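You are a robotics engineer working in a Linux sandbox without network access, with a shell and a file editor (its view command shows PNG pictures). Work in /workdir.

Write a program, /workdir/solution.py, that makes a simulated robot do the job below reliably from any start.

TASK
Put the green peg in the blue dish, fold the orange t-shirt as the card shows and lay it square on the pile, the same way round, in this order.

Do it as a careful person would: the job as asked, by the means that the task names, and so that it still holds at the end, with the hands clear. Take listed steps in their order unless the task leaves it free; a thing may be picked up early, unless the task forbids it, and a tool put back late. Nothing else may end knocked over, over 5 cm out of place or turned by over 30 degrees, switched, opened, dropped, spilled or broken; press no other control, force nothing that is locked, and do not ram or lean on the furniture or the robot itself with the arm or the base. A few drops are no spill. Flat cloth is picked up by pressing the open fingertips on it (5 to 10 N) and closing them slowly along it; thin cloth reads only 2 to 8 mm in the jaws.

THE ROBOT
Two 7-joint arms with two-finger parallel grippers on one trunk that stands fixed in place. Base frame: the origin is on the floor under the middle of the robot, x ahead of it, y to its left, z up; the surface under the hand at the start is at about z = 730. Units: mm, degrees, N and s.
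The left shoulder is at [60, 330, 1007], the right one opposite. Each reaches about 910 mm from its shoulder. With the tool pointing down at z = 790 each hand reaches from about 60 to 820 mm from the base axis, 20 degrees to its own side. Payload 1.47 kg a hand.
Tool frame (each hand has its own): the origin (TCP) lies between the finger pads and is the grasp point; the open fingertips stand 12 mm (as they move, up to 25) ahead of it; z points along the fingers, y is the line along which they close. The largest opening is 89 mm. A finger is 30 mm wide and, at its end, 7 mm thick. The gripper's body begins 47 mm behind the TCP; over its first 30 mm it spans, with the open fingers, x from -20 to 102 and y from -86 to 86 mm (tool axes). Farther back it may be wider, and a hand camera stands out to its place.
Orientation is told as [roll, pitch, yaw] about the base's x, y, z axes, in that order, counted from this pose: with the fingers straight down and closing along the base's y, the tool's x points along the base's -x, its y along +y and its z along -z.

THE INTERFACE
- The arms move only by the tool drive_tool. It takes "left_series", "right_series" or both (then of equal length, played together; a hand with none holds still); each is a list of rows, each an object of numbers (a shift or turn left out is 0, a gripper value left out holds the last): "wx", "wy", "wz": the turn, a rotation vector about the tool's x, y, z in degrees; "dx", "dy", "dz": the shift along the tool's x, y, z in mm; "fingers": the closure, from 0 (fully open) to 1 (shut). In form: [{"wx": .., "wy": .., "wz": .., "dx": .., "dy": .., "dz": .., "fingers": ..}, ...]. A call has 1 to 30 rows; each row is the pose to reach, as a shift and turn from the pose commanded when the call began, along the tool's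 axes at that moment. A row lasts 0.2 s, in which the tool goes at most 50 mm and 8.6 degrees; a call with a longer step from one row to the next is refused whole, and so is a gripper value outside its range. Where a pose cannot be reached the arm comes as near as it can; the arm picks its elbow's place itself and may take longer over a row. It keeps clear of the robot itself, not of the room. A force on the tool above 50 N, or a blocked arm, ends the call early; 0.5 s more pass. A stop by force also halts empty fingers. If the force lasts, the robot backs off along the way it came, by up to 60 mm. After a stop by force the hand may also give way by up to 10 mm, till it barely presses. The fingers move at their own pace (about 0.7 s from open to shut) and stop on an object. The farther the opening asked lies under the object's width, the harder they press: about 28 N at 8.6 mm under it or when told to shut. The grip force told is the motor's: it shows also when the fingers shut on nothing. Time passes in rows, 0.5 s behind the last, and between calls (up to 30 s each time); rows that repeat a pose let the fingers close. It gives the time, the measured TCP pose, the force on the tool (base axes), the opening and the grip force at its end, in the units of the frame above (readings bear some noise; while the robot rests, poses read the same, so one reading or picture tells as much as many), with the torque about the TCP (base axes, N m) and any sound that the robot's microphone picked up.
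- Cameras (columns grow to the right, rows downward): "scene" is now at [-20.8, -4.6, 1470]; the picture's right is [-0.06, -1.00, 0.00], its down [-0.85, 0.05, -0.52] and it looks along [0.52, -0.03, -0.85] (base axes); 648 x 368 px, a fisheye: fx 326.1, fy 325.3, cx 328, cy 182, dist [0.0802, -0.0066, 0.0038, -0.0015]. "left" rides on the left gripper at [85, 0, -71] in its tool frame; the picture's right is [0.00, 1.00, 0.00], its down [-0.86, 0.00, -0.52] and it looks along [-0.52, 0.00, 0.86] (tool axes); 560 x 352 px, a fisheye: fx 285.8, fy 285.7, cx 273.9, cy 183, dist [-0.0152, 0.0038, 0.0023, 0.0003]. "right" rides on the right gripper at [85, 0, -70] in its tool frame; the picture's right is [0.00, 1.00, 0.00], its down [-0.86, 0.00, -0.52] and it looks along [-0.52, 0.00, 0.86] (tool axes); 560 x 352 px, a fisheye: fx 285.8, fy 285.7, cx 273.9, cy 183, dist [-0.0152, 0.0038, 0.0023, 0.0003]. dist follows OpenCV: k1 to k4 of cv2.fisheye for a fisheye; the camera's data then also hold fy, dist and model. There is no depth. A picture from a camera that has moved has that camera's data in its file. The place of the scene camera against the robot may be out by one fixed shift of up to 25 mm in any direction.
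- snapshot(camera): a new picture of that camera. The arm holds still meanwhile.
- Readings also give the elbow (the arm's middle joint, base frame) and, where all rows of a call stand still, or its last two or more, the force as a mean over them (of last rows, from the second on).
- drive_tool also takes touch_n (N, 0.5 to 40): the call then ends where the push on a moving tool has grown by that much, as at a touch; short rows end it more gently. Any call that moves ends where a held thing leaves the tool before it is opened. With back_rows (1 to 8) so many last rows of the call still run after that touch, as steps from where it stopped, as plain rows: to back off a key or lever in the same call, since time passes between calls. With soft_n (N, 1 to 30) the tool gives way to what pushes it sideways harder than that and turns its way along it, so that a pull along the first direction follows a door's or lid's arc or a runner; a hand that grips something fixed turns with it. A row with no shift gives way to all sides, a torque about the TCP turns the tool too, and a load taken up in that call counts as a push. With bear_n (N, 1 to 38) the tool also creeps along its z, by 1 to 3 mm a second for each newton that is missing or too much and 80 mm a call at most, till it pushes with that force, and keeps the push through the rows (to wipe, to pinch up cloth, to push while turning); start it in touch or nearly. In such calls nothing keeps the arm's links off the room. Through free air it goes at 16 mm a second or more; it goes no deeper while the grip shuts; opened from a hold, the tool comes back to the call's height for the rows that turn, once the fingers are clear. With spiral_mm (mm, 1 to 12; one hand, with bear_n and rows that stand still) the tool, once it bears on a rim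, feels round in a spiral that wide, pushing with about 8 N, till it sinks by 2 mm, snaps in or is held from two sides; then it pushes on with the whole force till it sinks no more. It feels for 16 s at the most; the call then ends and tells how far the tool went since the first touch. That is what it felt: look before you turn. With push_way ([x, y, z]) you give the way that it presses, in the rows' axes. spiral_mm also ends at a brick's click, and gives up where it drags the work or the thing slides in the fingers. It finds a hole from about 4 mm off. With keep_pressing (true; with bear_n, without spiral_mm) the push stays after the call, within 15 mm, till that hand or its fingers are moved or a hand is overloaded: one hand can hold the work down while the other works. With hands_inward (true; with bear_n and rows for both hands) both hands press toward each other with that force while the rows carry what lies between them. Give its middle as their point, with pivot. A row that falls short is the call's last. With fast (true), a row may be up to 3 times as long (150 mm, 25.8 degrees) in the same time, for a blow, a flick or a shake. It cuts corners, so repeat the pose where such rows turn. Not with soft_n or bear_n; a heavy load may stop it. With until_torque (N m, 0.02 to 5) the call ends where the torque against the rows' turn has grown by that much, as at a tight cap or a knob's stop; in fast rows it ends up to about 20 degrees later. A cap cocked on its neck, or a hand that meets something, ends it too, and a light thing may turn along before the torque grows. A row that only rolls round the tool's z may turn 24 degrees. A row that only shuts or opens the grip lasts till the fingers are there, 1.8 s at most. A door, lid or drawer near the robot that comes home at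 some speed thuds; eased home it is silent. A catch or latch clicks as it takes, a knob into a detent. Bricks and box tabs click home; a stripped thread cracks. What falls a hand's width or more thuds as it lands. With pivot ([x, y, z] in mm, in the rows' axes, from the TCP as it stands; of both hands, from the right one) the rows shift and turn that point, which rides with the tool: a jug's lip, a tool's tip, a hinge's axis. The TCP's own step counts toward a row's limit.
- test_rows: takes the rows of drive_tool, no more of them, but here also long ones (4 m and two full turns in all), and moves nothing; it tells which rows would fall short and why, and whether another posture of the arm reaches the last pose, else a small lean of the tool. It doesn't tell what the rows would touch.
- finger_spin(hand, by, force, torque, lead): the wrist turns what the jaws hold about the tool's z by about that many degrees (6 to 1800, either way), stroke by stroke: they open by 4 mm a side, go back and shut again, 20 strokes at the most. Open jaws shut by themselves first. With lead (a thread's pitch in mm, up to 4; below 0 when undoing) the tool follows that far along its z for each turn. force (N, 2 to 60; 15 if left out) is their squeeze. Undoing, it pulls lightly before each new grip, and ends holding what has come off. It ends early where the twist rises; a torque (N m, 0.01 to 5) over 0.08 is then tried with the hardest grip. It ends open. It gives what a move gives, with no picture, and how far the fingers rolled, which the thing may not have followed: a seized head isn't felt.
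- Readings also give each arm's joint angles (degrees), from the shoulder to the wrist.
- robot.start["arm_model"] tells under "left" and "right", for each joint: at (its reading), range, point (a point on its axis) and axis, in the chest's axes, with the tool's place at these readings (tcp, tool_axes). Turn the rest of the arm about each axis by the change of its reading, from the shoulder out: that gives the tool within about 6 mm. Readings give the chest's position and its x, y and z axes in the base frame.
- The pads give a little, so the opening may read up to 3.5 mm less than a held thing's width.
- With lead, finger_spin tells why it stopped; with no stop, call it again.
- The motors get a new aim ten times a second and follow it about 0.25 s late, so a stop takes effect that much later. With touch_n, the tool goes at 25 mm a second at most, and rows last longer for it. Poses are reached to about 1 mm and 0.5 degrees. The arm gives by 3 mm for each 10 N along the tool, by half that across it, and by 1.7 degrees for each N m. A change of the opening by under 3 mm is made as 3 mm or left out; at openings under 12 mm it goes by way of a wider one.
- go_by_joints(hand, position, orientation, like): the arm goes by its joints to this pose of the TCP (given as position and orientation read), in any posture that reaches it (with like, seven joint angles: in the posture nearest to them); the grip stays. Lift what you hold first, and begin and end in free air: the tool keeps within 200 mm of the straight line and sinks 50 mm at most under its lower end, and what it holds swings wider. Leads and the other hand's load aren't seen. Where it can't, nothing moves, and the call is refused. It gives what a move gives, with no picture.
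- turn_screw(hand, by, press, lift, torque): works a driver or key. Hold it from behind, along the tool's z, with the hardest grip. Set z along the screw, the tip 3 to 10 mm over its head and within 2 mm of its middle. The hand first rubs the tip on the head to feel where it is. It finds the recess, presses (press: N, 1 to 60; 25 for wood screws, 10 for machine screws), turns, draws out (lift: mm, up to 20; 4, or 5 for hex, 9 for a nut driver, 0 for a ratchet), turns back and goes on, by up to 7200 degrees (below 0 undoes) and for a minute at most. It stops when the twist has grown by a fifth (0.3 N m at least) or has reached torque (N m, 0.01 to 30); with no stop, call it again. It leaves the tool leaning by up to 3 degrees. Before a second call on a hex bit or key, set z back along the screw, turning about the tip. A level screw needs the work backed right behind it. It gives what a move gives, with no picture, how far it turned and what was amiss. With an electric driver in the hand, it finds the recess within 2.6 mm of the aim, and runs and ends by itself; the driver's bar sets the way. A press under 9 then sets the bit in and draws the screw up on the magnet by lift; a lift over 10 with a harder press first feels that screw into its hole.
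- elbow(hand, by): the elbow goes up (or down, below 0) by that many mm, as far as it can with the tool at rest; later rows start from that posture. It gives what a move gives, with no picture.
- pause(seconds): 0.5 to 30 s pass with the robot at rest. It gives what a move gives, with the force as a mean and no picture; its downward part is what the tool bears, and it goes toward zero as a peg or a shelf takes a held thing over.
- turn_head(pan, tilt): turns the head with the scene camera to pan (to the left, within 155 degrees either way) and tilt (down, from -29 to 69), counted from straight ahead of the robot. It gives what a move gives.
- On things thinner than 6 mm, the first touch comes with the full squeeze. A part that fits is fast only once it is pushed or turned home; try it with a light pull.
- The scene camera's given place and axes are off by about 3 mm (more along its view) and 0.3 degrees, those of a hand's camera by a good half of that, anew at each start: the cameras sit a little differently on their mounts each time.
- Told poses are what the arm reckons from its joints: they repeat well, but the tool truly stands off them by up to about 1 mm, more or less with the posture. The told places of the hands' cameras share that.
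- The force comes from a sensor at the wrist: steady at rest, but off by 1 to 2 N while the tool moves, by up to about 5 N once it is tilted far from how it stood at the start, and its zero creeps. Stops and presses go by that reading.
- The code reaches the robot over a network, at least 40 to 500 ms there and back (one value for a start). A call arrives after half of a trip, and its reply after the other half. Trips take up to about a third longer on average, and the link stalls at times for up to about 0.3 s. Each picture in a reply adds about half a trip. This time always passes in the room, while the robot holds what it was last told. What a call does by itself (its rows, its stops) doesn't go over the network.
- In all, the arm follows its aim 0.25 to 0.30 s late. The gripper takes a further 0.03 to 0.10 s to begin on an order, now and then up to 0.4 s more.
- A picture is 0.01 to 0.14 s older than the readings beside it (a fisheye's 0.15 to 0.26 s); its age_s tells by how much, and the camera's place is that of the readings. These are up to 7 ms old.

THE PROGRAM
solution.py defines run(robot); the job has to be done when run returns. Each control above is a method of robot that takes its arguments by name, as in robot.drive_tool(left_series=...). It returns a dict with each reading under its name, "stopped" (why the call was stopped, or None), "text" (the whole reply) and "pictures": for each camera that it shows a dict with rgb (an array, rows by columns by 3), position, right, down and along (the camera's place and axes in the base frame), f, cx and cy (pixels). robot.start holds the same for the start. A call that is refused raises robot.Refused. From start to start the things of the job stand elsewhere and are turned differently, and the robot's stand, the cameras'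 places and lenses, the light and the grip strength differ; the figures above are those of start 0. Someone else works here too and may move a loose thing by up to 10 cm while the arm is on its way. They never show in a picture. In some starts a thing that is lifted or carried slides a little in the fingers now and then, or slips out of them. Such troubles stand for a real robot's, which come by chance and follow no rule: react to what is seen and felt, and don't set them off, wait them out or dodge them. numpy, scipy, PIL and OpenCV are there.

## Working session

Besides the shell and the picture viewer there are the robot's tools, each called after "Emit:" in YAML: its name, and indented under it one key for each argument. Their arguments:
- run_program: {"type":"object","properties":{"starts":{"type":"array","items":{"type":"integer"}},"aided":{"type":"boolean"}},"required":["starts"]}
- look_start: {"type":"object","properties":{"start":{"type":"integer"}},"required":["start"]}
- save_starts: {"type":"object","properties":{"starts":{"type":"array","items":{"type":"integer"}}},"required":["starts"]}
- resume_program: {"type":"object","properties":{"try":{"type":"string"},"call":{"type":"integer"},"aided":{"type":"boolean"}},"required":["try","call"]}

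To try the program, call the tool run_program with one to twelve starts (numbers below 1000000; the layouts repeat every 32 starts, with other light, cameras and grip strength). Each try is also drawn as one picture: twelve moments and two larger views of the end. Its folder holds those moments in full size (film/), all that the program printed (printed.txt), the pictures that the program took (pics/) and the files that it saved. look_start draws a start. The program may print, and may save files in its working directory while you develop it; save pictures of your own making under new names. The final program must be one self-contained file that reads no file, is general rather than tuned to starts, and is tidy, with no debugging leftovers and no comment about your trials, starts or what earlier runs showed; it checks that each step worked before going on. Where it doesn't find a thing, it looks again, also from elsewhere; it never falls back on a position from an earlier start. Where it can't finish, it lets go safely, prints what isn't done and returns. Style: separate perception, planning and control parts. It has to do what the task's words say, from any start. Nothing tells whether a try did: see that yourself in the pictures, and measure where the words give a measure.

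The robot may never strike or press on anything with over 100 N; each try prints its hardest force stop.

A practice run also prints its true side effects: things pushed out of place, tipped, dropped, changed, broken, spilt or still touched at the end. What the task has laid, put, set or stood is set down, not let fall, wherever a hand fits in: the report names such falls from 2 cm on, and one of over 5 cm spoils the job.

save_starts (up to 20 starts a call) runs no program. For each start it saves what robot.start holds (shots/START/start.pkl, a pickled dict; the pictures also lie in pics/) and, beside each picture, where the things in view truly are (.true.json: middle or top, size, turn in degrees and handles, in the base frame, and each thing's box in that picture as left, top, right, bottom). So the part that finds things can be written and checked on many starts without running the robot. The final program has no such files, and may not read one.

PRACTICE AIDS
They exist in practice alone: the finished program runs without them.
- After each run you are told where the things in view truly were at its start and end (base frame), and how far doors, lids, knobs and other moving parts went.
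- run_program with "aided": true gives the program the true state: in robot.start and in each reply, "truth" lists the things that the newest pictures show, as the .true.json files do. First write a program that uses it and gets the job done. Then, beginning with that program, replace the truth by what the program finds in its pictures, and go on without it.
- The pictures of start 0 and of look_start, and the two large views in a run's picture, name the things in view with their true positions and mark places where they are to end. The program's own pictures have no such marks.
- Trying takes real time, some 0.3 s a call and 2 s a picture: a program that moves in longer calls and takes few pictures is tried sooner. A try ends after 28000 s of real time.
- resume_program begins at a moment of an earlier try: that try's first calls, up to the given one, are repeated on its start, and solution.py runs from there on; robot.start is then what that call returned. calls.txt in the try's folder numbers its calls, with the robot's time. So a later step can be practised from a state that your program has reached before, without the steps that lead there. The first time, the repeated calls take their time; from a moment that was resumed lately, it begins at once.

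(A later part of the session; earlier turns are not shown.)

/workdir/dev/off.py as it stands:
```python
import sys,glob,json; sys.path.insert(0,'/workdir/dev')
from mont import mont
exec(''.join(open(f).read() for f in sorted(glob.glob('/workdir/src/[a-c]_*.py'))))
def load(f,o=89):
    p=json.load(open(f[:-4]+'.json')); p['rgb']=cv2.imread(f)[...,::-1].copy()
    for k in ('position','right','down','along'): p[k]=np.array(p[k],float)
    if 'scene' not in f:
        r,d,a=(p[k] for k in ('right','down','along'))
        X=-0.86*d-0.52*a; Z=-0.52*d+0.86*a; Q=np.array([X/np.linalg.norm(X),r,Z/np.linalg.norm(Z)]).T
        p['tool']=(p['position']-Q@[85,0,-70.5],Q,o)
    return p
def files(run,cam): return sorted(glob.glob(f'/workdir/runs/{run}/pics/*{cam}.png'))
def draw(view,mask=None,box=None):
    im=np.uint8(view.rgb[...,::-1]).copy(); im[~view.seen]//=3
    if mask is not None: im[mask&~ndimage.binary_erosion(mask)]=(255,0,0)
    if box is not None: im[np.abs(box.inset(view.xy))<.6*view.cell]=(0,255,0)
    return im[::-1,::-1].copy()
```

Emit:
run_program:
  starts: [71,101,134,169,207,242,272,289]
  aided: true

```text
start 71: the program ran to its end; ended at 380 s after 223 calls; force stops 0; side effects: none; picture: runs/027_start71/film.png
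truly, at the start (base frame, mm): green peg middle [403.0, -17.0, 738.0], turned 1.0 degrees; kid dish top [677.0, 75.0, 735.0], turned -90.0 degrees; orange t-shirt middle [486.0, -265.0, 732.0], its own corners (two of the hem, then the upper outer ends) [[254.0, -432.0, 732.0], [255.0, -99.0, 732.0], [601.0, -13.0, 733.0], [601.0, -518.0, 733.0]], the middle of its top edge [689.0, -265.0, 732.0], 100% lying open; folded t-shirt middle [412.0, 143.0, 761.0], turned -101.0 degrees; folded t-shirt middle [409.0, 131.0, 740.0], turned -103.0 degrees; teal mailer right inner wall middle [356.0, 277.0, 731.0], turned to -0.0 degrees (shut 90.0, open 0.0); teal mailer right wall top middle [356.0, 309.0, 731.0], turned to -0.0 degrees (shut 90.0, open 0.0); blue dish middle [677.0, 75.0, 744.0], turned -90.0 degrees
truly, at the end (base frame, mm): green peg middle [677.0, 74.0, 743.0], turned 89.0 degrees; kid dish top [677.0, 75.0, 735.0], turned -90.0 degrees; orange t-shirt middle [402.0, 151.0, 782.0], its own corners (two of the hem, then the upper outer ends) [[515.0, 187.0, 779.0], [503.0, 102.0, 780.0], [424.0, 212.0, 786.0], [428.0, 102.0, 781.0]], the middle of its top edge [514.0, 137.0, 778.0], 27% lying open; teal mailer back wall middle [437.0, 455.0, 731.0], turned to -0.0 degrees (shut 90.0, open 0.0); teal mailer right back ear middle [436.0, 352.0, 731.0], turned to 0.0 degrees (shut 90.0, open 0.0); teal mailer right lid wing middle [517.0, 361.0, 731.0], turned to 0.0 degrees (shut 90.0, open 0.0); teal mailer lid middle [517.0, 455.0, 731.0], turned to -0.0 degrees (shut 90.0, open 0.0); teal mailer middle [356.0, 455.0, 731.0], turned -90.0 degrees; teal mailer right outer wall middle [356.0, 342.0, 731.0], turned to -0.0 degrees (shut 90.0, open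 0.0); teal mailer right wall top middle [356.0, 309.0, 731.0], turned to -0.0 degrees (shut 90.0, open 0.0); teal mailer tuck flap middle [592.0, 455.0, 731.0], turned to -0.0 degrees (shut 90.0, open 0.0); teal mailer left back ear middle [436.0, 557.0, 731.0], turned to 0.0 degrees (shut 90.0, open 0.0); teal mailer left lid wing middle [517.0, 548.0, 731.0], turned to 0.0 degrees (shut 90.0, open 0.0); teal mailer right inner wall middle [356.0, 277.0, 731.0], turned to -0.0 degrees (shut 90.0, open 0.0); teal mailer front wall middle [275.0, 455.0, 731.0], turned to 0.0 degrees (shut 90.0, open 0.0); teal mailer right front ear middle [276.0, 353.0, 731.0], turned to -0.0 degrees (shut 90.0, open 0.0)
truly, parts that move: teal mailer right inner wall turns from 90 (shut) to 0 (open) degrees: -0 at the start, -0 to -0 on the way, -0 at the end; teal mailer right wall top turns from 90 (shut) to 0 (open) degrees: -0 at the start, -0 to -0 on the way, -0 at the end; teal mailer right back ear turns from 90 (shut) to 0 (open) degrees: 0 at the start, 0 to 0 on the way, 0 at the end; teal mailer right lid wing turns from 90 (shut) to 0 (open) degrees: 0 at the start, 0 to 0 on the way, 0 at the end; teal mailer right outer wall turns from 90 (shut) to 0 (open) degrees: -0 at the start, -0 to -0 on the way, -0 at the end; teal mailer right front ear turns from 90 (shut) to 0 (open) degrees: -0 at the start, -0 to -0 on the way, -0 at the end; teal mailer back wall turns from 90 (shut) to 0 (open) degrees: -0 at the start, -0 to -0 on the way, -0 at the end; teal mailer lid turns from 90 (shut) to 0 (open) degrees: -0 at the start, -0 to -0 on the way, -0 at the end
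Done: the peg is in the dish and the folded shirt lies on the pile.

start 101: the program ran to its end; ended at 406 s after 226 calls; force stops 0; side effects: none; picture: runs/027_start101/film.png
truly, at the start (base frame, mm): green peg middle [327.0, 39.0, 738.0], turned -6.0 degrees; kid dish top [677.0, 175.0, 735.0], turned -90.0 degrees; orange t-shirt middle [486.0, -165.0, 732.0], its own corners (two of the hem, then the upper outer ends) [[254.0, -332.0, 732.0], [255.0, 1.0, 732.0], [601.0, 87.0, 733.0], [601.0, -418.0, 733.0]], the middle of its top edge [689.0, -165.0, 732.0], 100% lying open; blue dish middle [677.0, 175.0, 744.0], turned -90.0 degrees; folded t-shirt middle [422.0, 241.0, 761.0], turned -90.0 degrees; felt pen middle [761.0, 321.0, 737.0], turned 86.0 degrees; folded t-shirt middle [421.0, 232.0, 740.0], turned -92.0 degrees; felt pen cap middle [817.0, 317.0, 737.0], turned 86.0 degrees; teal mailer right lid wing middle [517.0, 461.0, 731.0], turned to 0.0 degrees (shut 90.0, open 0.0); teal mailer right back ear middle [436.0, 452.0, 731.0], turned to 0.0 degrees (shut 90.0, open 0.0); teal mailer right inner wall middle [356.0, 377.0, 731.0], turned to -0.0 degrees (shut 90.0, open 0.0); teal mailer right wall top middle [356.0, 409.0, 731.0], turned to -0.0 degrees (shut 90.0, open 0.0); teal mailer tuck flap middle [592.0, 555.0, 731.0], turned to -0.0 degrees (shut 90.0, open 0.0); teal mailer right outer wall middle [356.0, 442.0, 731.0], turned to -0.0 degrees (shut 90.0, open 0.0); teal mailer lid middle [517.0, 555.0, 731.0], turned to -0.0 degrees (shut 90.0, open 0.0); teal mailer back wall middle [437.0, 555.0, 731.0], turned to -0.0 degrees (shut 90.0, open 0.0)
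truly, at the end (base frame, mm): green peg middle [679.0, 173.0, 743.0], turned 89.0 degrees; kid dish top [677.0, 175.0, 735.0], turned -90.0 degrees; orange t-shirt middle [416.0, 242.0, 783.0], its own corners (two of the hem, then the upper outer ends) [[517.0, 287.0, 780.0], [520.0, 204.0, 778.0], [457.0, 290.0, 788.0], [453.0, 197.0, 783.0]], the middle of its top edge [531.0, 243.0, 773.0], 27% lying open; teal mailer back wall middle [437.0, 555.0, 731.0], turned to -0.0 degrees (shut 90.0, open 0.0); teal mailer right back ear middle [436.0, 452.0, 731.0], turned to 0.0 degrees (shut 90.0, open 0.0); teal mailer middle [356.0, 555.0, 731.0], turned -90.0 degrees; teal mailer right outer wall middle [356.0, 442.0, 731.0], turned to -0.0 degrees (shut 90.0, open 0.0); teal mailer right lid wing middle [517.0, 461.0, 731.0], turned to 0.0 degrees (shut 90.0, open 0.0); teal mailer lid middle [517.0, 555.0, 731.0], turned to -0.0 degrees (shut 90.0, open 0.0); teal mailer right wall top middle [356.0, 409.0, 731.0], turned to -0.0 degrees (shut 90.0, open 0.0); teal mailer right inner wall middle [356.0, 377.0, 731.0], turned to -0.0 degrees (shut 90.0, open 0.0); teal mailer front wall middle [275.0, 555.0, 731.0], turned to 0.0 degrees (shut 90.0, open 0.0); teal mailer right front ear middle [277.0, 453.0, 731.0], turned to -0.0 degrees (shut 90.0, open 0.0); teal mailer left lid wing middle [517.0, 648.0, 731.0], turned to 0.0 degrees (shut 90.0, open 0.0); teal mailer tuck flap middle [592.0, 555.0, 731.0], turned to -0.0 degrees (shut 90.0, open 0.0); folded t-shirt middle [422.0, 241.0, 761.0], turned -90.0 degrees
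truly, parts that move: teal mailer right lid wing turns from 90 (shut) to 0 (open) degrees: 0 at the start, 0 to 0 on the way, 0 at the end; teal mailer right back ear turns from 90 (shut) to 0 (open) degrees: 0 at the start, 0 to 0 on the way, 0 at the end; teal mailer right inner wall turns from 90 (shut) to 0 (open) degrees: -0 at the start, -0 to -0 on the way, -0 at the end; teal mailer right wall top turns from 90 (shut) to 0 (open) degrees: -0 at the start, -0 to -0 on the way, -0 at the end; teal mailer tuck flap turns from 90 (shut) to 0 (open) degrees: -0 at the start, -0 to -0 on the way, -0 at the end; teal mailer right outer wall turns from 90 (shut) to 0 (open) degrees: -0 at the start, -0 to -0 on the way, -0 at the end; teal mailer lid turns from 90 (shut) to 0 (open) degrees: -0 at the start, -0 to -0 on the way, -0 at the end; teal mailer back wall turns from 90 (shut) to 0 (open) degrees: -0 at the start, -0 to -0 on the way, -0 at the end
Done: the peg is in the dish and the folded shirt lies on the pile.

start 134: the program ran to its end; ended at 472 s after 226 calls; force stops 0; side effects: none; picture: runs/027_start134/film.png
truly, at the start (base frame, mm): green peg middle [444.0, 135.0, 738.0], turned 8.0 degrees; kid dish top [677.0, 225.0, 735.0], turned -90.0 degrees; orange t-shirt middle [486.0, -115.0, 732.0], its own corners (two of the hem, then the upper outer ends) [[254.0, -282.0, 732.0], [255.0, 51.0, 732.0], [601.0, 137.0, 733.0], [601.0, -368.0, 733.0]], the middle of its top edge [689.0, -115.0, 732.0], 100% lying open; folding card middle [805.0, -216.0, 845.0], turned -89.0 degrees; folded t-shirt middle [383.0, 289.0, 761.0], turned -89.0 degrees; folded t-shirt middle [382.0, 280.0, 740.0], turned -92.0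 degrees; teal mailer right inner wall middle [356.0, 427.0, 731.0], turned to -0.0 degrees (shut 90.0, open 0.0); teal mailer right wall top middle [356.0, 459.0, 731.0], turned to -0.0 degrees (shut 90.0, open 0.0); blue dish middle [677.0, 225.0, 744.0], turned -90.0 degrees; teal mailer right outer wall middle [356.0, 492.0, 731.0], turned to -0.0 degrees (shut 90.0, open 0.0); teal mailer right back ear middle [436.0, 502.0, 731.0], turned to 0.0 degrees (shut 90.0, open 0.0)
truly, at the end (base frame, mm): green peg middle [676.0, 228.0, 743.0], turned 90.0 degrees; kid dish top [677.0, 225.0, 735.0], turned -90.0 degrees; orange t-shirt middle [370.0, 290.0, 783.0], its own corners (two of the hem, then the upper outer ends) [[482.0, 336.0, 788.0], [489.0, 248.0, 780.0], [400.0, 348.0, 786.0], [397.0, 250.0, 782.0]], the middle of its top edge [475.0, 296.0, 779.0], 26% lying open; teal mailer middle [356.0, 605.0, 731.0], turned -90.0 degrees; teal mailer right outer wall middle [356.0, 492.0, 731.0], turned to -0.0 degrees (shut 90.0, open 0.0); teal mailer right back ear middle [436.0, 502.0, 731.0], turned to 0.0 degrees (shut 90.0, open 0.0); teal mailer back wall middle [437.0, 605.0, 731.0], turned to -0.0 degrees (shut 90.0, open 0.0); teal mailer right wall top middle [356.0, 459.0, 731.0], turned to -0.0 degrees (shut 90.0, open 0.0); teal mailer right front ear middle [277.0, 503.0, 731.0], turned to -0.0 degrees (shut 90.0, open 0.0); teal mailer front wall middle [275.0, 605.0, 731.0], turned to 0.0 degrees (shut 90.0, open 0.0); teal mailer right inner wall middle [356.0, 427.0, 731.0], turned to -0.0 degrees (shut 90.0, open 0.0); teal mailer right lid wing middle [517.0, 511.0, 731.0], turned to 0.0 degrees (shut 90.0, open 0.0); teal mailer lid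 middle [517.0, 605.0, 731.0], turned to -0.0 degrees (shut 90.0, open 0.0); teal mailer left back ear middle [436.0, 707.0, 731.0], turned to 0.0 degrees (shut 90.0, open 0.0); teal mailer left lid wing middle [517.0, 698.0, 731.0], turned to 0.0 degrees (shut 90.0, open 0.0); teal mailer tuck flap middle [592.0, 605.0, 731.0], turned to -0.0 degrees (shut 90.0, open 0.0)
truly, parts that move: teal mailer right inner wall turns from 90 (shut) to 0 (open) degrees: -0 at the start, -0 to -0 on the way, -0 at the end; teal mailer right wall top turns from 90 (shut) to 0 (open) degrees: -0 at the start, -0 to -0 on the way, -0 at the end; teal mailer right outer wall turns from 90 (shut) to 0 (open) degrees: -0 at the start, -0 to -0 on the way, -0 at the end; teal mailer right back ear turns from 90 (shut) to 0 (open) degrees: 0 at the start, 0 to 0 on the way, 0 at the end; teal mailer right front ear turns from 90 (shut) to 0 (open) degrees: -0 at the start, -0 to -0 on the way, -0 at the end; teal mailer right lid wing turns from 90 (shut) to 0 (open) degrees: 0 at the start, 0 to 0 on the way, 0 at the end; teal mailer back wall turns from 90 (shut) to 0 (open) degrees: -0 at the start, -0 to -0 on the way, -0 at the end; teal mailer front wall turns from 90 (shut) to 0 (open) degrees: 0 at the start, 0 to 0 on the way, 0 at the end
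Done: the peg is in the dish and the folded shirt lies on the pile.

start 169: the program ran to its end; ended at 370 s after 226 calls; force stops 0; side effects: none; picture: runs/027_start169/film.png
truly, at the start (base frame, mm): green peg middle [282.0, 92.0, 738.0], turned 14.0 degrees; kid dish top [677.0, 225.0, 735.0], turned -90.0 degrees; orange t-shirt middle [486.0, -115.0, 732.0], its own corners (two of the hem, then the upper outer ends) [[255.0, -282.0, 732.0], [255.0, 51.0, 732.0], [601.0, 137.0, 733.0], [601.0, -367.0, 733.0]], the middle of its top edge [689.0, -115.0, 732.0], 100% lying open; blue dish middle [677.0, 225.0, 744.0], turned -90.0 degrees; folded t-shirt middle [469.0, 300.0, 761.0], turned -94.0 degrees; folded t-shirt middle [467.0, 288.0, 740.0], turned -96.0 degrees; felt pen middle [761.0, 371.0, 737.0], turned 86.0 degrees; felt pen cap middle [817.0, 367.0, 737.0], turned 86.0 degrees; teal mailer right lid wing middle [517.0, 512.0, 731.0], turned to 0.0 degrees (shut 90.0, open 0.0); teal mailer right inner wall middle [356.0, 427.0, 731.0], turned to -0.0 degrees (shut 90.0, open 0.0); teal mailer right back ear middle [436.0, 503.0, 731.0], turned to 0.0 degrees (shut 90.0, open 0.0); teal mailer right wall top middle [356.0, 459.0, 731.0], turned to -0.0 degrees (shut 90.0, open 0.0); teal mailer right outer wall middle [356.0, 492.0, 731.0], turned to -0.0 degrees (shut 90.0, open 0.0); folding card middle [803.0, -197.0, 845.0], turned -92.0 degrees
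truly, at the end (base frame, mm): green peg middle [679.0, 226.0, 743.0], turned 90.0 degrees; kid dish top [677.0, 225.0, 735.0], turned -90.0 degrees; orange t-shirt middle [460.0, 304.0, 783.0], its own corners (two of the hem, then the upper outer ends) [[570.0, 349.0, 786.0], [562.0, 271.0, 779.0], [497.0, 360.0, 790.0], [493.0, 258.0, 782.0]], the middle of its top edge [571.0, 302.0, 778.0], 27% lying open; teal mailer lid middle [516.0, 605.0, 731.0], turned to -0.0 degrees (shut 90.0, open 0.0); teal mailer back wall middle [437.0, 605.0, 731.0], turned to -0.0 degrees (shut 90.0, open 0.0); teal mailer right lid wing middle [517.0, 512.0, 731.0], turned to 0.0 degrees (shut 90.0, open 0.0); teal mailer right back ear middle [436.0, 503.0, 731.0], turned to 0.0 degrees (shut 90.0, open 0.0); teal mailer tuck flap middle [592.0, 605.0, 731.0], turned to -0.0 degrees (shut 90.0, open 0.0); teal mailer middle [356.0, 605.0, 731.0], turned -90.0 degrees; teal mailer left lid wing middle [517.0, 698.0, 731.0], turned to 0.0 degrees (shut 90.0, open 0.0); teal mailer right outer wall middle [356.0, 492.0, 731.0], turned to -0.0 degrees (shut 90.0, open 0.0); teal mailer right wall top middle [356.0, 459.0, 731.0], turned to -0.0 degrees (shut 90.0, open 0.0); teal mailer right inner wall middle [356.0, 427.0, 731.0], turned to -0.0 degrees (shut 90.0, open 0.0); teal mailer front wall middle [275.0, 605.0, 731.0], turned to 0.0 degrees (shut 90.0, open 0.0); teal mailer right front ear middle [276.0, 503.0, 731.0], turned to -0.0 degrees (shut 90.0, open 0.0); folded t-shirt middle [469.0, 300.0, 761.0], turned -94.0 degrees
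truly, parts that move: teal mailer right lid wing turns from 90 (shut) to 0 (open) degrees: 0 at the start, 0 to 0 on the way, 0 at the end; teal mailer right inner wall turns from 90 (shut) to 0 (open) degrees: -0 at the start, -0 to -0 on the way, -0 at the end; teal mailer right back ear turns from 90 (shut) to 0 (open) degrees: 0 at the start, 0 to 0 on the way, 0 at the end; teal mailer right wall top turns from 90 (shut) to 0 (open) degrees: -0 at the start, -0 to -0 on the way, -0 at the end; teal mailer right outer wall turns from 90 (shut) to 0 (open) degrees: -0 at the start, -0 to -0 on the way, -0 at the end; teal mailer right front ear turns from 90 (shut) to 0 (open) degrees: -0 at the start, -0 to -0 on the way, -0 at the end; teal mailer back wall turns from 90 (shut) to 0 (open) degrees: -0 at the start, -0 to -0 on the way, -0 at the end; teal mailer lid turns from 90 (shut) to 0 (open) degrees: -0 at the start, -0 to -0 on the way, -0 at the end
Done: the peg is in the dish and the folded shirt lies on the pile.

start 207: the program ran to its end; ended at 414 s after 235 calls; force stops 0; side effects: none; picture: runs/027_start207/film.png
truly, at the start (base frame, mm): green peg middle [446.0, 104.0, 738.0], turned 24.0 degrees; kid dish top [727.0, 225.0, 735.0], turned -90.0 degrees; orange t-shirt middle [536.0, -115.0, 732.0], its own corners (two of the hem, then the upper outer ends) [[304.0, -282.0, 732.0], [305.0, 51.0, 732.0], [651.0, 137.0, 733.0], [651.0, -368.0, 733.0]], the middle of its top edge [739.0, -115.0, 732.0], 100% lying open; folded t-shirt middle [513.0, 279.0, 761.0], turned -68.0 degrees; folding card middle [859.0, -179.0, 845.0], turned -90.0 degrees; folded t-shirt middle [515.0, 272.0, 740.0], turned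 -71.0 degrees; teal mailer right inner wall middle [406.0, 427.0, 731.0], turned to -0.0 degrees (shut 90.0, open 0.0); teal mailer right wall top middle [406.0, 459.0, 731.0], turned to -0.0 degrees (shut 90.0, open 0.0); blue dish middle [727.0, 225.0, 744.0], turned -90.0 degrees; teal mailer right outer wall middle [406.0, 492.0, 731.0], turned to -0.0 degrees (shut 90.0, open 0.0)
truly, at the end (base frame, mm): green peg middle [729.0, 225.0, 743.0], turned 89.0 degrees; kid dish top [727.0, 225.0, 735.0], turned -90.0 degrees; orange t-shirt middle [506.0, 277.0, 783.0], its own corners (two of the hem, then the upper outer ends) [[583.0, 368.0, 782.0], [619.0, 274.0, 781.0], [513.0, 332.0, 790.0], [554.0, 252.0, 785.0]], the middle of its top edge [612.0, 316.0, 773.0], 27% lying open; teal mailer right outer wall middle [406.0, 492.0, 731.0], turned to -0.0 degrees (shut 90.0, open 0.0); teal mailer right wall top middle [406.0, 459.0, 731.0], turned to -0.0 degrees (shut 90.0, open 0.0); teal mailer right back ear middle [486.0, 502.0, 731.0], turned to 0.0 degrees (shut 90.0, open 0.0); teal mailer middle [406.0, 605.0, 731.0], turned -90.0 degrees; teal mailer right front ear middle [327.0, 503.0, 731.0], turned to -0.0 degrees (shut 90.0, open 0.0); teal mailer right inner wall middle [406.0, 427.0, 731.0], turned to -0.0 degrees (shut 90.0, open 0.0); teal mailer back wall middle [487.0, 605.0, 731.0], turned to -0.0 degrees (shut 90.0, open 0.0); teal mailer front wall middle [325.0, 605.0, 731.0], turned to 0.0 degrees (shut 90.0, open 0.0); teal mailer right lid wing middle [567.0, 511.0, 731.0], turned to 0.0 degrees (shut 90.0, open 0.0); teal mailer lid middle [567.0, 605.0, 731.0], turned to -0.0 degrees (shut 90.0, open 0.0); teal mailer left outer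 wall middle [406.0, 718.0, 731.0], turned to -0.0 degrees (shut 90.0, open 0.0); teal mailer left back ear middle [486.0, 707.0, 731.0], turned to 0.0 degrees (shut 90.0, open 0.0); teal mailer left wall top middle [406.0, 751.0, 731.0], turned to -0.0 degrees (shut 90.0, open 0.0)
truly, parts that move: teal mailer right inner wall turns from 90 (shut) to 0 (open) degrees: -0 at the start, -0 to -0 on the way, -0 at the end; teal mailer right wall top turns from 90 (shut) to 0 (open) degrees: -0 at the start, -0 to -0 on the way, -0 at the end; teal mailer right outer wall turns from 90 (shut) to 0 (open) degrees: -0 at the start, -0 to -0 on the way, -0 at the end; teal mailer right back ear turns from 90 (shut) to 0 (open) degrees: 0 at the start, 0 to 0 on the way, 0 at the end; teal mailer right lid wing turns from 90 (shut) to 0 (open) degrees: 0 at the start, 0 to 0 on the way, 0 at the end; teal mailer right front ear turns from 90 (shut) to 0 (open) degrees: -0 at the start, -0 to -0 on the way, -0 at the end; teal mailer back wall turns from 90 (shut) to 0 (open) degrees: -0 at the start, -0 to -0 on the way, -0 at the end; teal mailer lid turns from 90 (shut) to 0 (open) degrees: -0 at the start, -0 to -0 on the way, -0 at the end
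Done: the peg is in the dish and the folded shirt lies on the pile.

start 242: the program ran to its end; ended at 396 s after 226 calls; force stops 0; side effects: none; picture: runs/027_start242/film.png
truly, at the start (base frame, mm): green peg middle [376.0, 121.0, 738.0], turned 16.0 degrees; kid dish top [727.0, 225.0, 735.0], turned -90.0 degrees; orange t-shirt middle [536.0, -115.0, 732.0], its own corners (two of the hem, then the upper outer ends) [[304.0, -282.0, 732.0], [305.0, 51.0, 732.0], [651.0, 137.0, 733.0], [651.0, -368.0, 733.0]], the middle of its top edge [739.0, -115.0, 732.0], 100% lying open; folded t-shirt middle [501.0, 297.0, 761.0], turned -74.0 degrees; folded t-shirt middle [503.0, 294.0, 740.0], turned -76.0 degrees; teal mailer right inner wall middle [406.0, 427.0, 731.0], turned to -0.0 degrees (shut 90.0, open 0.0); teal mailer right wall top middle [406.0, 459.0, 731.0], turned to -0.0 degrees (shut 90.0, open 0.0); teal mailer right outer wall middle [406.0, 492.0, 731.0], turned to -0.0 degrees (shut 90.0, open 0.0)
truly, at the end (base frame, mm): green peg middle [726.0, 225.0, 743.0], turned 90.0 degrees; kid dish top [727.0, 225.0, 735.0], turned -90.0 degrees; orange t-shirt middle [487.0, 290.0, 783.0], its own corners (two of the hem, then the upper outer ends) [[577.0, 368.0, 780.0], [606.0, 286.0, 779.0], [505.0, 348.0, 785.0], [527.0, 253.0, 782.0]], the middle of its top edge [593.0, 327.0, 778.0], 26% lying open; teal mailer middle [406.0, 605.0, 731.0], turned -90.0 degrees; teal mailer right outer wall middle [406.0, 492.0, 731.0], turned to -0.0 degrees (shut 90.0, open 0.0); teal mailer right back ear middle [486.0, 502.0, 731.0], turned to 0.0 degrees (shut 90.0, open 0.0); teal mailer back wall middle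 [487.0, 605.0, 731.0], turned to -0.0 degrees (shut 90.0, open 0.0); teal mailer right wall top middle [406.0, 459.0, 731.0], turned to -0.0 degrees (shut 90.0, open 0.0); teal mailer right front ear middle [327.0, 503.0, 731.0], turned to -0.0 degrees (shut 90.0, open 0.0); teal mailer front wall middle [325.0, 605.0, 731.0], turned to 0.0 degrees (shut 90.0, open 0.0); teal mailer right inner wall middle [406.0, 427.0, 731.0], turned to -0.0 degrees (shut 90.0, open 0.0); teal mailer right lid wing middle [567.0, 511.0, 731.0], turned to 0.0 degrees (shut 90.0, open 0.0); teal mailer lid middle [567.0, 605.0, 731.0], turned to -0.0 degrees (shut 90.0, open 0.0); teal mailer left outer wall middle [406.0, 718.0, 731.0], turned to -0.0 degrees (shut 90.0, open 0.0); teal mailer left back ear middle [486.0, 707.0, 731.0], turned to 0.0 degrees (shut 90.0, open 0.0); teal mailer left wall top middle [406.0, 751.0, 731.0], turned to -0.0 degrees (shut 90.0, open 0.0)
truly, parts that move: teal mailer right inner wall turns from 90 (shut) to 0 (open) degrees: -0 at the start, -0 to -0 on the way, -0 at the end; teal mailer right wall top turns from 90 (shut) to 0 (open) degrees: -0 at the start, -0 to -0 on the way, -0 at the end; teal mailer right outer wall turns from 90 (shut) to 0 (open) degrees: -0 at the start, -0 to -0 on the way, -0 at the end; teal mailer right back ear turns from 90 (shut) to 0 (open) degrees: 0 at the start, 0 to 0 on the way, 0 at the end; teal mailer right lid wing turns from 90 (shut) to 0 (open) degrees: 0 at the start, 0 to 0 on the way, 0 at the end; teal mailer right front ear turns from 90 (shut) to 0 (open) degrees: -0 at the start, -0 to -0 on the way, -0 at the end; teal mailer back wall turns from 90 (shut) to 0 (open) degrees: -0 at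 the start, -0 to -0 on the way, -0 at the end; teal mailer lid turns from 90 (shut) to 0 (open) degrees: -0 at the start, -0 to -0 on the way, -0 at the end
Done: the peg is in the dish and the folded shirt lies on the pile.

start 272: the program ran to its end; ended at 448 s after 223 calls; force stops 0; side effects: none; picture: runs/027_start272/film.png
truly, at the start (base frame, mm): green peg middle [317.0, -29.0, 738.0], turned 18.0 degrees; kid dish top [677.0, 75.0, 735.0], turned -90.0 degrees; orange t-shirt middle [486.0, -265.0, 732.0], its own corners (two of the hem, then the upper outer ends) [[254.0, -432.0, 732.0], [255.0, -99.0, 732.0], [601.0, -13.0, 733.0], [601.0, -518.0, 733.0]], the middle of its top edge [689.0, -265.0, 732.0], 100% lying open; folded t-shirt middle [380.0, 141.0, 761.0], turned -74.0 degrees; folded t-shirt middle [382.0, 138.0, 740.0], turned -76.0 degrees; teal mailer right inner wall middle [356.0, 277.0, 731.0], turned to -0.0 degrees (shut 90.0, open 0.0); teal mailer right wall top middle [356.0, 309.0, 731.0], turned to -0.0 degrees (shut 90.0, open 0.0); blue dish middle [677.0, 75.0, 744.0], turned -90.0 degrees; teal mailer right back ear middle [436.0, 352.0, 731.0], turned to 0.0 degrees (shut 90.0, open 0.0); teal mailer right outer wall middle [356.0, 342.0, 731.0], turned to -0.0 degrees (shut 90.0, open 0.0); teal mailer right lid wing middle [517.0, 361.0, 731.0], turned to 0.0 degrees (shut 90.0, open 0.0); teal mailer right front ear middle [276.0, 353.0, 731.0], turned to -0.0 degrees (shut 90.0, open 0.0); felt pen middle [761.0, 221.0, 737.0], turned 86.0 degrees
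truly, at the end (base frame, mm): green peg middle [678.0, 75.0, 743.0], turned 88.0 degrees; kid dish top [677.0, 75.0, 735.0], turned -90.0 degrees; orange t-shirt middle [368.0, 142.0, 783.0], its own corners (two of the hem, then the upper outer ends) [[460.0, 221.0, 779.0], [479.0, 141.0, 780.0], [379.0, 208.0, 786.0], [397.0, 89.0, 780.0]], the middle of its top edge [476.0, 177.0, 777.0], 26% lying open; teal mailer right front ear middle [276.0, 353.0, 731.0], turned to -0.0 degrees (shut 90.0, open 0.0); teal mailer front wall middle [275.0, 455.0, 731.0], turned to 0.0 degrees (shut 90.0, open 0.0); teal mailer right outer wall middle [356.0, 342.0, 731.0], turned to -0.0 degrees (shut 90.0, open 0.0); teal mailer middle [356.0, 455.0, 731.0], turned -90.0 degrees; teal mailer right wall top middle [356.0, 309.0, 731.0], turned to -0.0 degrees (shut 90.0, open 0.0); teal mailer right inner wall middle [356.0, 277.0, 731.0], turned to -0.0 degrees (shut 90.0, open 0.0); teal mailer right back ear middle [436.0, 352.0, 731.0], turned to 0.0 degrees (shut 90.0, open 0.0); teal mailer back wall middle [437.0, 455.0, 731.0], turned to -0.0 degrees (shut 90.0, open 0.0); teal mailer left outer wall middle [356.0, 568.0, 731.0], turned to -0.0 degrees (shut 90.0, open 0.0); teal mailer left back ear middle [436.0, 557.0, 731.0], turned to 0.0 degrees (shut 90.0, open 0.0); teal mailer right lid wing middle [517.0, 361.0, 731.0], turned to 0.0 degrees (shut 90.0, open 0.0); teal mailer lid middle [517.0, 455.0, 731.0], turned to -0.0 degrees (shut 90.0, open 0.0); folded t-shirt middle [380.0, 141.0, 761.0], turned -74.0 degrees
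truly, parts that move: teal mailer right inner wall turns from 90 (shut) to 0 (open) degrees: -0 at the start, -0 to -0 on the way, -0 at the end; teal mailer right wall top turns from 90 (shut) to 0 (open) degrees: -0 at the start, -0 to -0 on the way, -0 at the end; teal mailer right back ear turns from 90 (shut) to 0 (open) degrees: 0 at the start, 0 to 0 on the way, 0 at the end; teal mailer right outer wall turns from 90 (shut) to 0 (open) degrees: -0 at the start, -0 to -0 on the way, -0 at the end; teal mailer right lid wing turns from 90 (shut) to 0 (open) degrees: 0 at the start, 0 to 0 on the way, 0 at the end; teal mailer right front ear turns from 90 (shut) to 0 (open) degrees: -0 at the start, -0 to -0 on the way, -0 at the end; teal mailer back wall turns from 90 (shut) to 0 (open) degrees: -0 at the start, -0 to -0 on the way, -0 at the end; teal mailer front wall turns from 90 (shut) to 0 (open) degrees: 0 at the start, 0 to 0 on the way, 0 at the end
Done: the peg is in the dish and the folded shirt lies on the pile.

start 289: the program ran to its end; ended at 387 s after 226 calls; force stops 0; side effects: none; picture: runs/027_start289/film.png
truly, at the start (base frame, mm): green peg middle [323.0, 105.0, 738.0], turned -3.0 degrees; kid dish top [727.0, 225.0, 735.0], turned -90.0 degrees; orange t-shirt middle [536.0, -115.0, 732.0], its own corners (two of the hem, then the upper outer ends) [[304.0, -282.0, 732.0], [305.0, 51.0, 732.0], [651.0, 137.0, 733.0], [651.0, -368.0, 733.0]], the middle of its top edge [739.0, -115.0, 732.0], 100% lying open; folded t-shirt middle [465.0, 264.0, 761.0], turned -105.0 degrees; folded t-shirt middle [461.0, 256.0, 740.0], turned -108.0 degrees; teal mailer right inner wall middle [406.0, 427.0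, 731.0], turned to -0.0 degrees (shut 90.0, open 0.0); teal mailer right wall top middle [406.0, 459.0, 731.0], turned to -0.0 degrees (shut 90.0, open 0.0); teal mailer right outer wall middle [406.0, 492.0, 731.0], turned to -0.0 degrees (shut 90.0, open 0.0); teal mailer right front ear middle [327.0, 503.0, 731.0], turned to -0.0 degrees (shut 90.0, open 0.0); teal mailer right back ear middle [486.0, 502.0, 731.0], turned to 0.0 degrees (shut 90.0, open 0.0); teal mailer right lid wing middle [567.0, 511.0, 731.0], turned to 0.0 degrees (shut 90.0, open 0.0)
truly, at the end (base frame, mm): green peg middle [727.0, 225.0, 743.0], turned 91.0 degrees; kid dish top [727.0, 225.0, 735.0], turned -90.0 degrees; orange t-shirt middle [458.0, 268.0, 783.0], its own corners (two of the hem, then the upper outer ends) [[575.0, 282.0, 783.0], [556.0, 195.0, 779.0], [507.0, 314.0, 788.0], [469.0, 216.0, 782.0]], the middle of its top edge [563.0, 241.0, 780.0], 26% lying open; teal mailer right lid wing middle [567.0, 511.0, 731.0], turned to 0.0 degrees (shut 90.0, open 0.0); teal mailer right back ear middle [486.0, 502.0, 731.0], turned to 0.0 degrees (shut 90.0, open 0.0); teal mailer lid middle [567.0, 605.0, 731.0], turned to -0.0 degrees (shut 90.0, open 0.0); teal mailer back wall middle [487.0, 605.0, 731.0], turned to -0.0 degrees (shut 90.0, open 0.0); teal mailer right outer wall middle [406.0, 492.0, 731.0], turned to -0.0 degrees (shut 90.0, open 0.0); teal mailer right wall top middle [406.0, 459.0, 731.0], turned to -0.0 degrees (shut 90.0, open 0.0); teal mailer tuck flap middle [642.0, 605.0, 731.0], turned to -0.0 degrees (shut 90.0, open 0.0); teal mailer middle [406.0, 605.0, 731.0], turned -90.0 degrees; teal mailer right inner wall middle [406.0, 427.0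, 731.0], turned to -0.0 degrees (shut 90.0, open 0.0); teal mailer left lid wing middle [567.0, 698.0, 731.0], turned to 0.0 degrees (shut 90.0, open 0.0); teal mailer left back ear middle [486.0, 707.0, 731.0], turned to 0.0 degrees (shut 90.0, open 0.0); teal mailer right front ear middle [327.0, 503.0, 731.0], turned to -0.0 degrees (shut 90.0, open 0.0); teal mailer front wall middle [325.0, 605.0, 731.0], turned to 0.0 degrees (shut 90.0, open 0.0)
truly, parts that move: teal mailer right inner wall turns from 90 (shut) to 0 (open) degrees: -0 at the start, -0 to -0 on the way, -0 at the end; teal mailer right wall top turns from 90 (shut) to 0 (open) degrees: -0 at the start, -0 to -0 on the way, -0 at the end; teal mailer right outer wall turns from 90 (shut) to 0 (open) degrees: -0 at the start, -0 to -0 on the way, -0 at the end; teal mailer right front ear turns from 90 (shut) to 0 (open) degrees: -0 at the start, -0 to -0 on the way, -0 at the end; teal mailer right back ear turns from 90 (shut) to 0 (open) degrees: 0 at the start, 0 to 0 on the way, 0 at the end; teal mailer right lid wing turns from 90 (shut) to 0 (open) degrees: 0 at the start, 0 to 0 on the way, 0 at the end; teal mailer back wall turns from 90 (shut) to 0 (open) degrees: -0 at the start, -0 to -0 on the way, -0 at the end; teal mailer lid turns from 90 (shut) to 0 (open) degrees: -0 at the start, -0 to -0 on the way, -0 at the end
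Done: the peg is in the dish and the folded shirt lies on the pile.
```

```bash
cd /workdir && python3 dev/f.py 027 && grep -n "RAISED\|REFUSED" runs/027_*/log.txt | cut -c1-200; for d in runs/027_*; do echo $d $(grep -c "find_peg" $d/log.txt) $(grep "find_laid_shirt" $d/log.txt | sed 's/.*Box//') "| pile" $(grep "find_pile" $d/log.txt | tail -1| sed 's/.*Box//') $(grep top_height $d/log.txt| sed 's/.*height//'); done
```

```text
027_start71  near  -0 far  +4 left +11 right  +4 size 224x178 wn172 wf184 off[1. 7.] da+5.8 out5 top803 neck[101.  14.] pk['218x179', '218x178']
027_start101 near  +7 far +11 left  +1 right  +4 size 232x178 wn176 wf181 off[8. 2.] da+2.1 out3 top801 neck[109.   2.] pk['215x178', '217x177']
027_start134 near  -2 far  -4 left  -3 right  +3 size 227x179 wn176 wf181 off[-3.  0.] da-0.1 out3 top802 neck[92.  5.] pk['227x178', '222x177']
027_start169 near  +7 far  +7 left  +2 right  +4 size 228x175 wn176 wf173 off[7. 2.] da+1.7 out6 top805 neck[102.   9.] pk['215x181', '215x180']
027_start207 near  +6 far  +6 left  -1 right  +2 size 228x179 wn174 wf185 off[ 6. -1.] da+1.2 out3 top805 neck[106.  -3.] pk['218x178', '220x176']
027_start242 near  -1 far  +0 left  -8 right  -4 size 229x177 wn176 wf179 off[-2. -5.] da+2.2 out2 top805 neck[97.  3.] pk['223x179', '223x178']
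027_start272 near  +6 far  +5 left  -0 right +12 size 227x173 wn172 wf173 off[5. 5.] da+0.1 out3 top807 neck[102.   8.] pk['217x175', '217x175']
027_start289 near  +4 far  +1 left  -4 right  +2 size 229x175 wn174 wf176 off[3. 0.] da-2.1 out4 top804 neck[101.   3.] pk['226x179', '223x177']
runs/027_start101 5 [426.9, 242.0] a2.0 229x185 [429.4, 242.4] a2.2 232x179 | pile [423.4, 241.0] a1.3 221x178 766.0
runs/027_start134 5 [375.8, 290.3] a2.4 221x188 [380.3, 289.4] a0.7 229x180 | pile [381.3, 287.6] a2.0 222x178 764.0
runs/027_start169 5 [471.1, 305.1] a-0.3 226x186 [474.9, 303.5] a-1.4 228x180 | pile [469.8, 299.8] a-2.6 222x178 766.0
runs/027_start207 5 [520.5, 287.9] a25.3 229x188 [515.9, 279.3] a23.6 227x185 [518.7, 281.0] a23.2 231x182 | pile [514.4, 278.6] a22.8 224x180 762.0
runs/027_start242 5 [495.6, 297.6] a19.9 229x185 [500.5, 292.0] a18.1 233x180 | pile [498.3, 294.6] a17.3 222x179 762.0
runs/027_start272 5 [378.3, 148.1] a19.2 223x179 [383.9, 146.9] a16.2 229x174 | pile [380.4, 142.7] a17.6 223x179 764.0
runs/027_start289 5 [464.3, 265.1] a-15.1 227x185 [467.5, 263.6] a-17.0 231x177 | pile [463.2, 264.2] a-14.4 221x178 764.0
runs/027_start71 5 [415.0, 149.9] a-6.4 226x185 [413.9, 150.3] a-5.0 228x181 | pile [411.2, 144.9] a-9.7 223x180 760.0
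```

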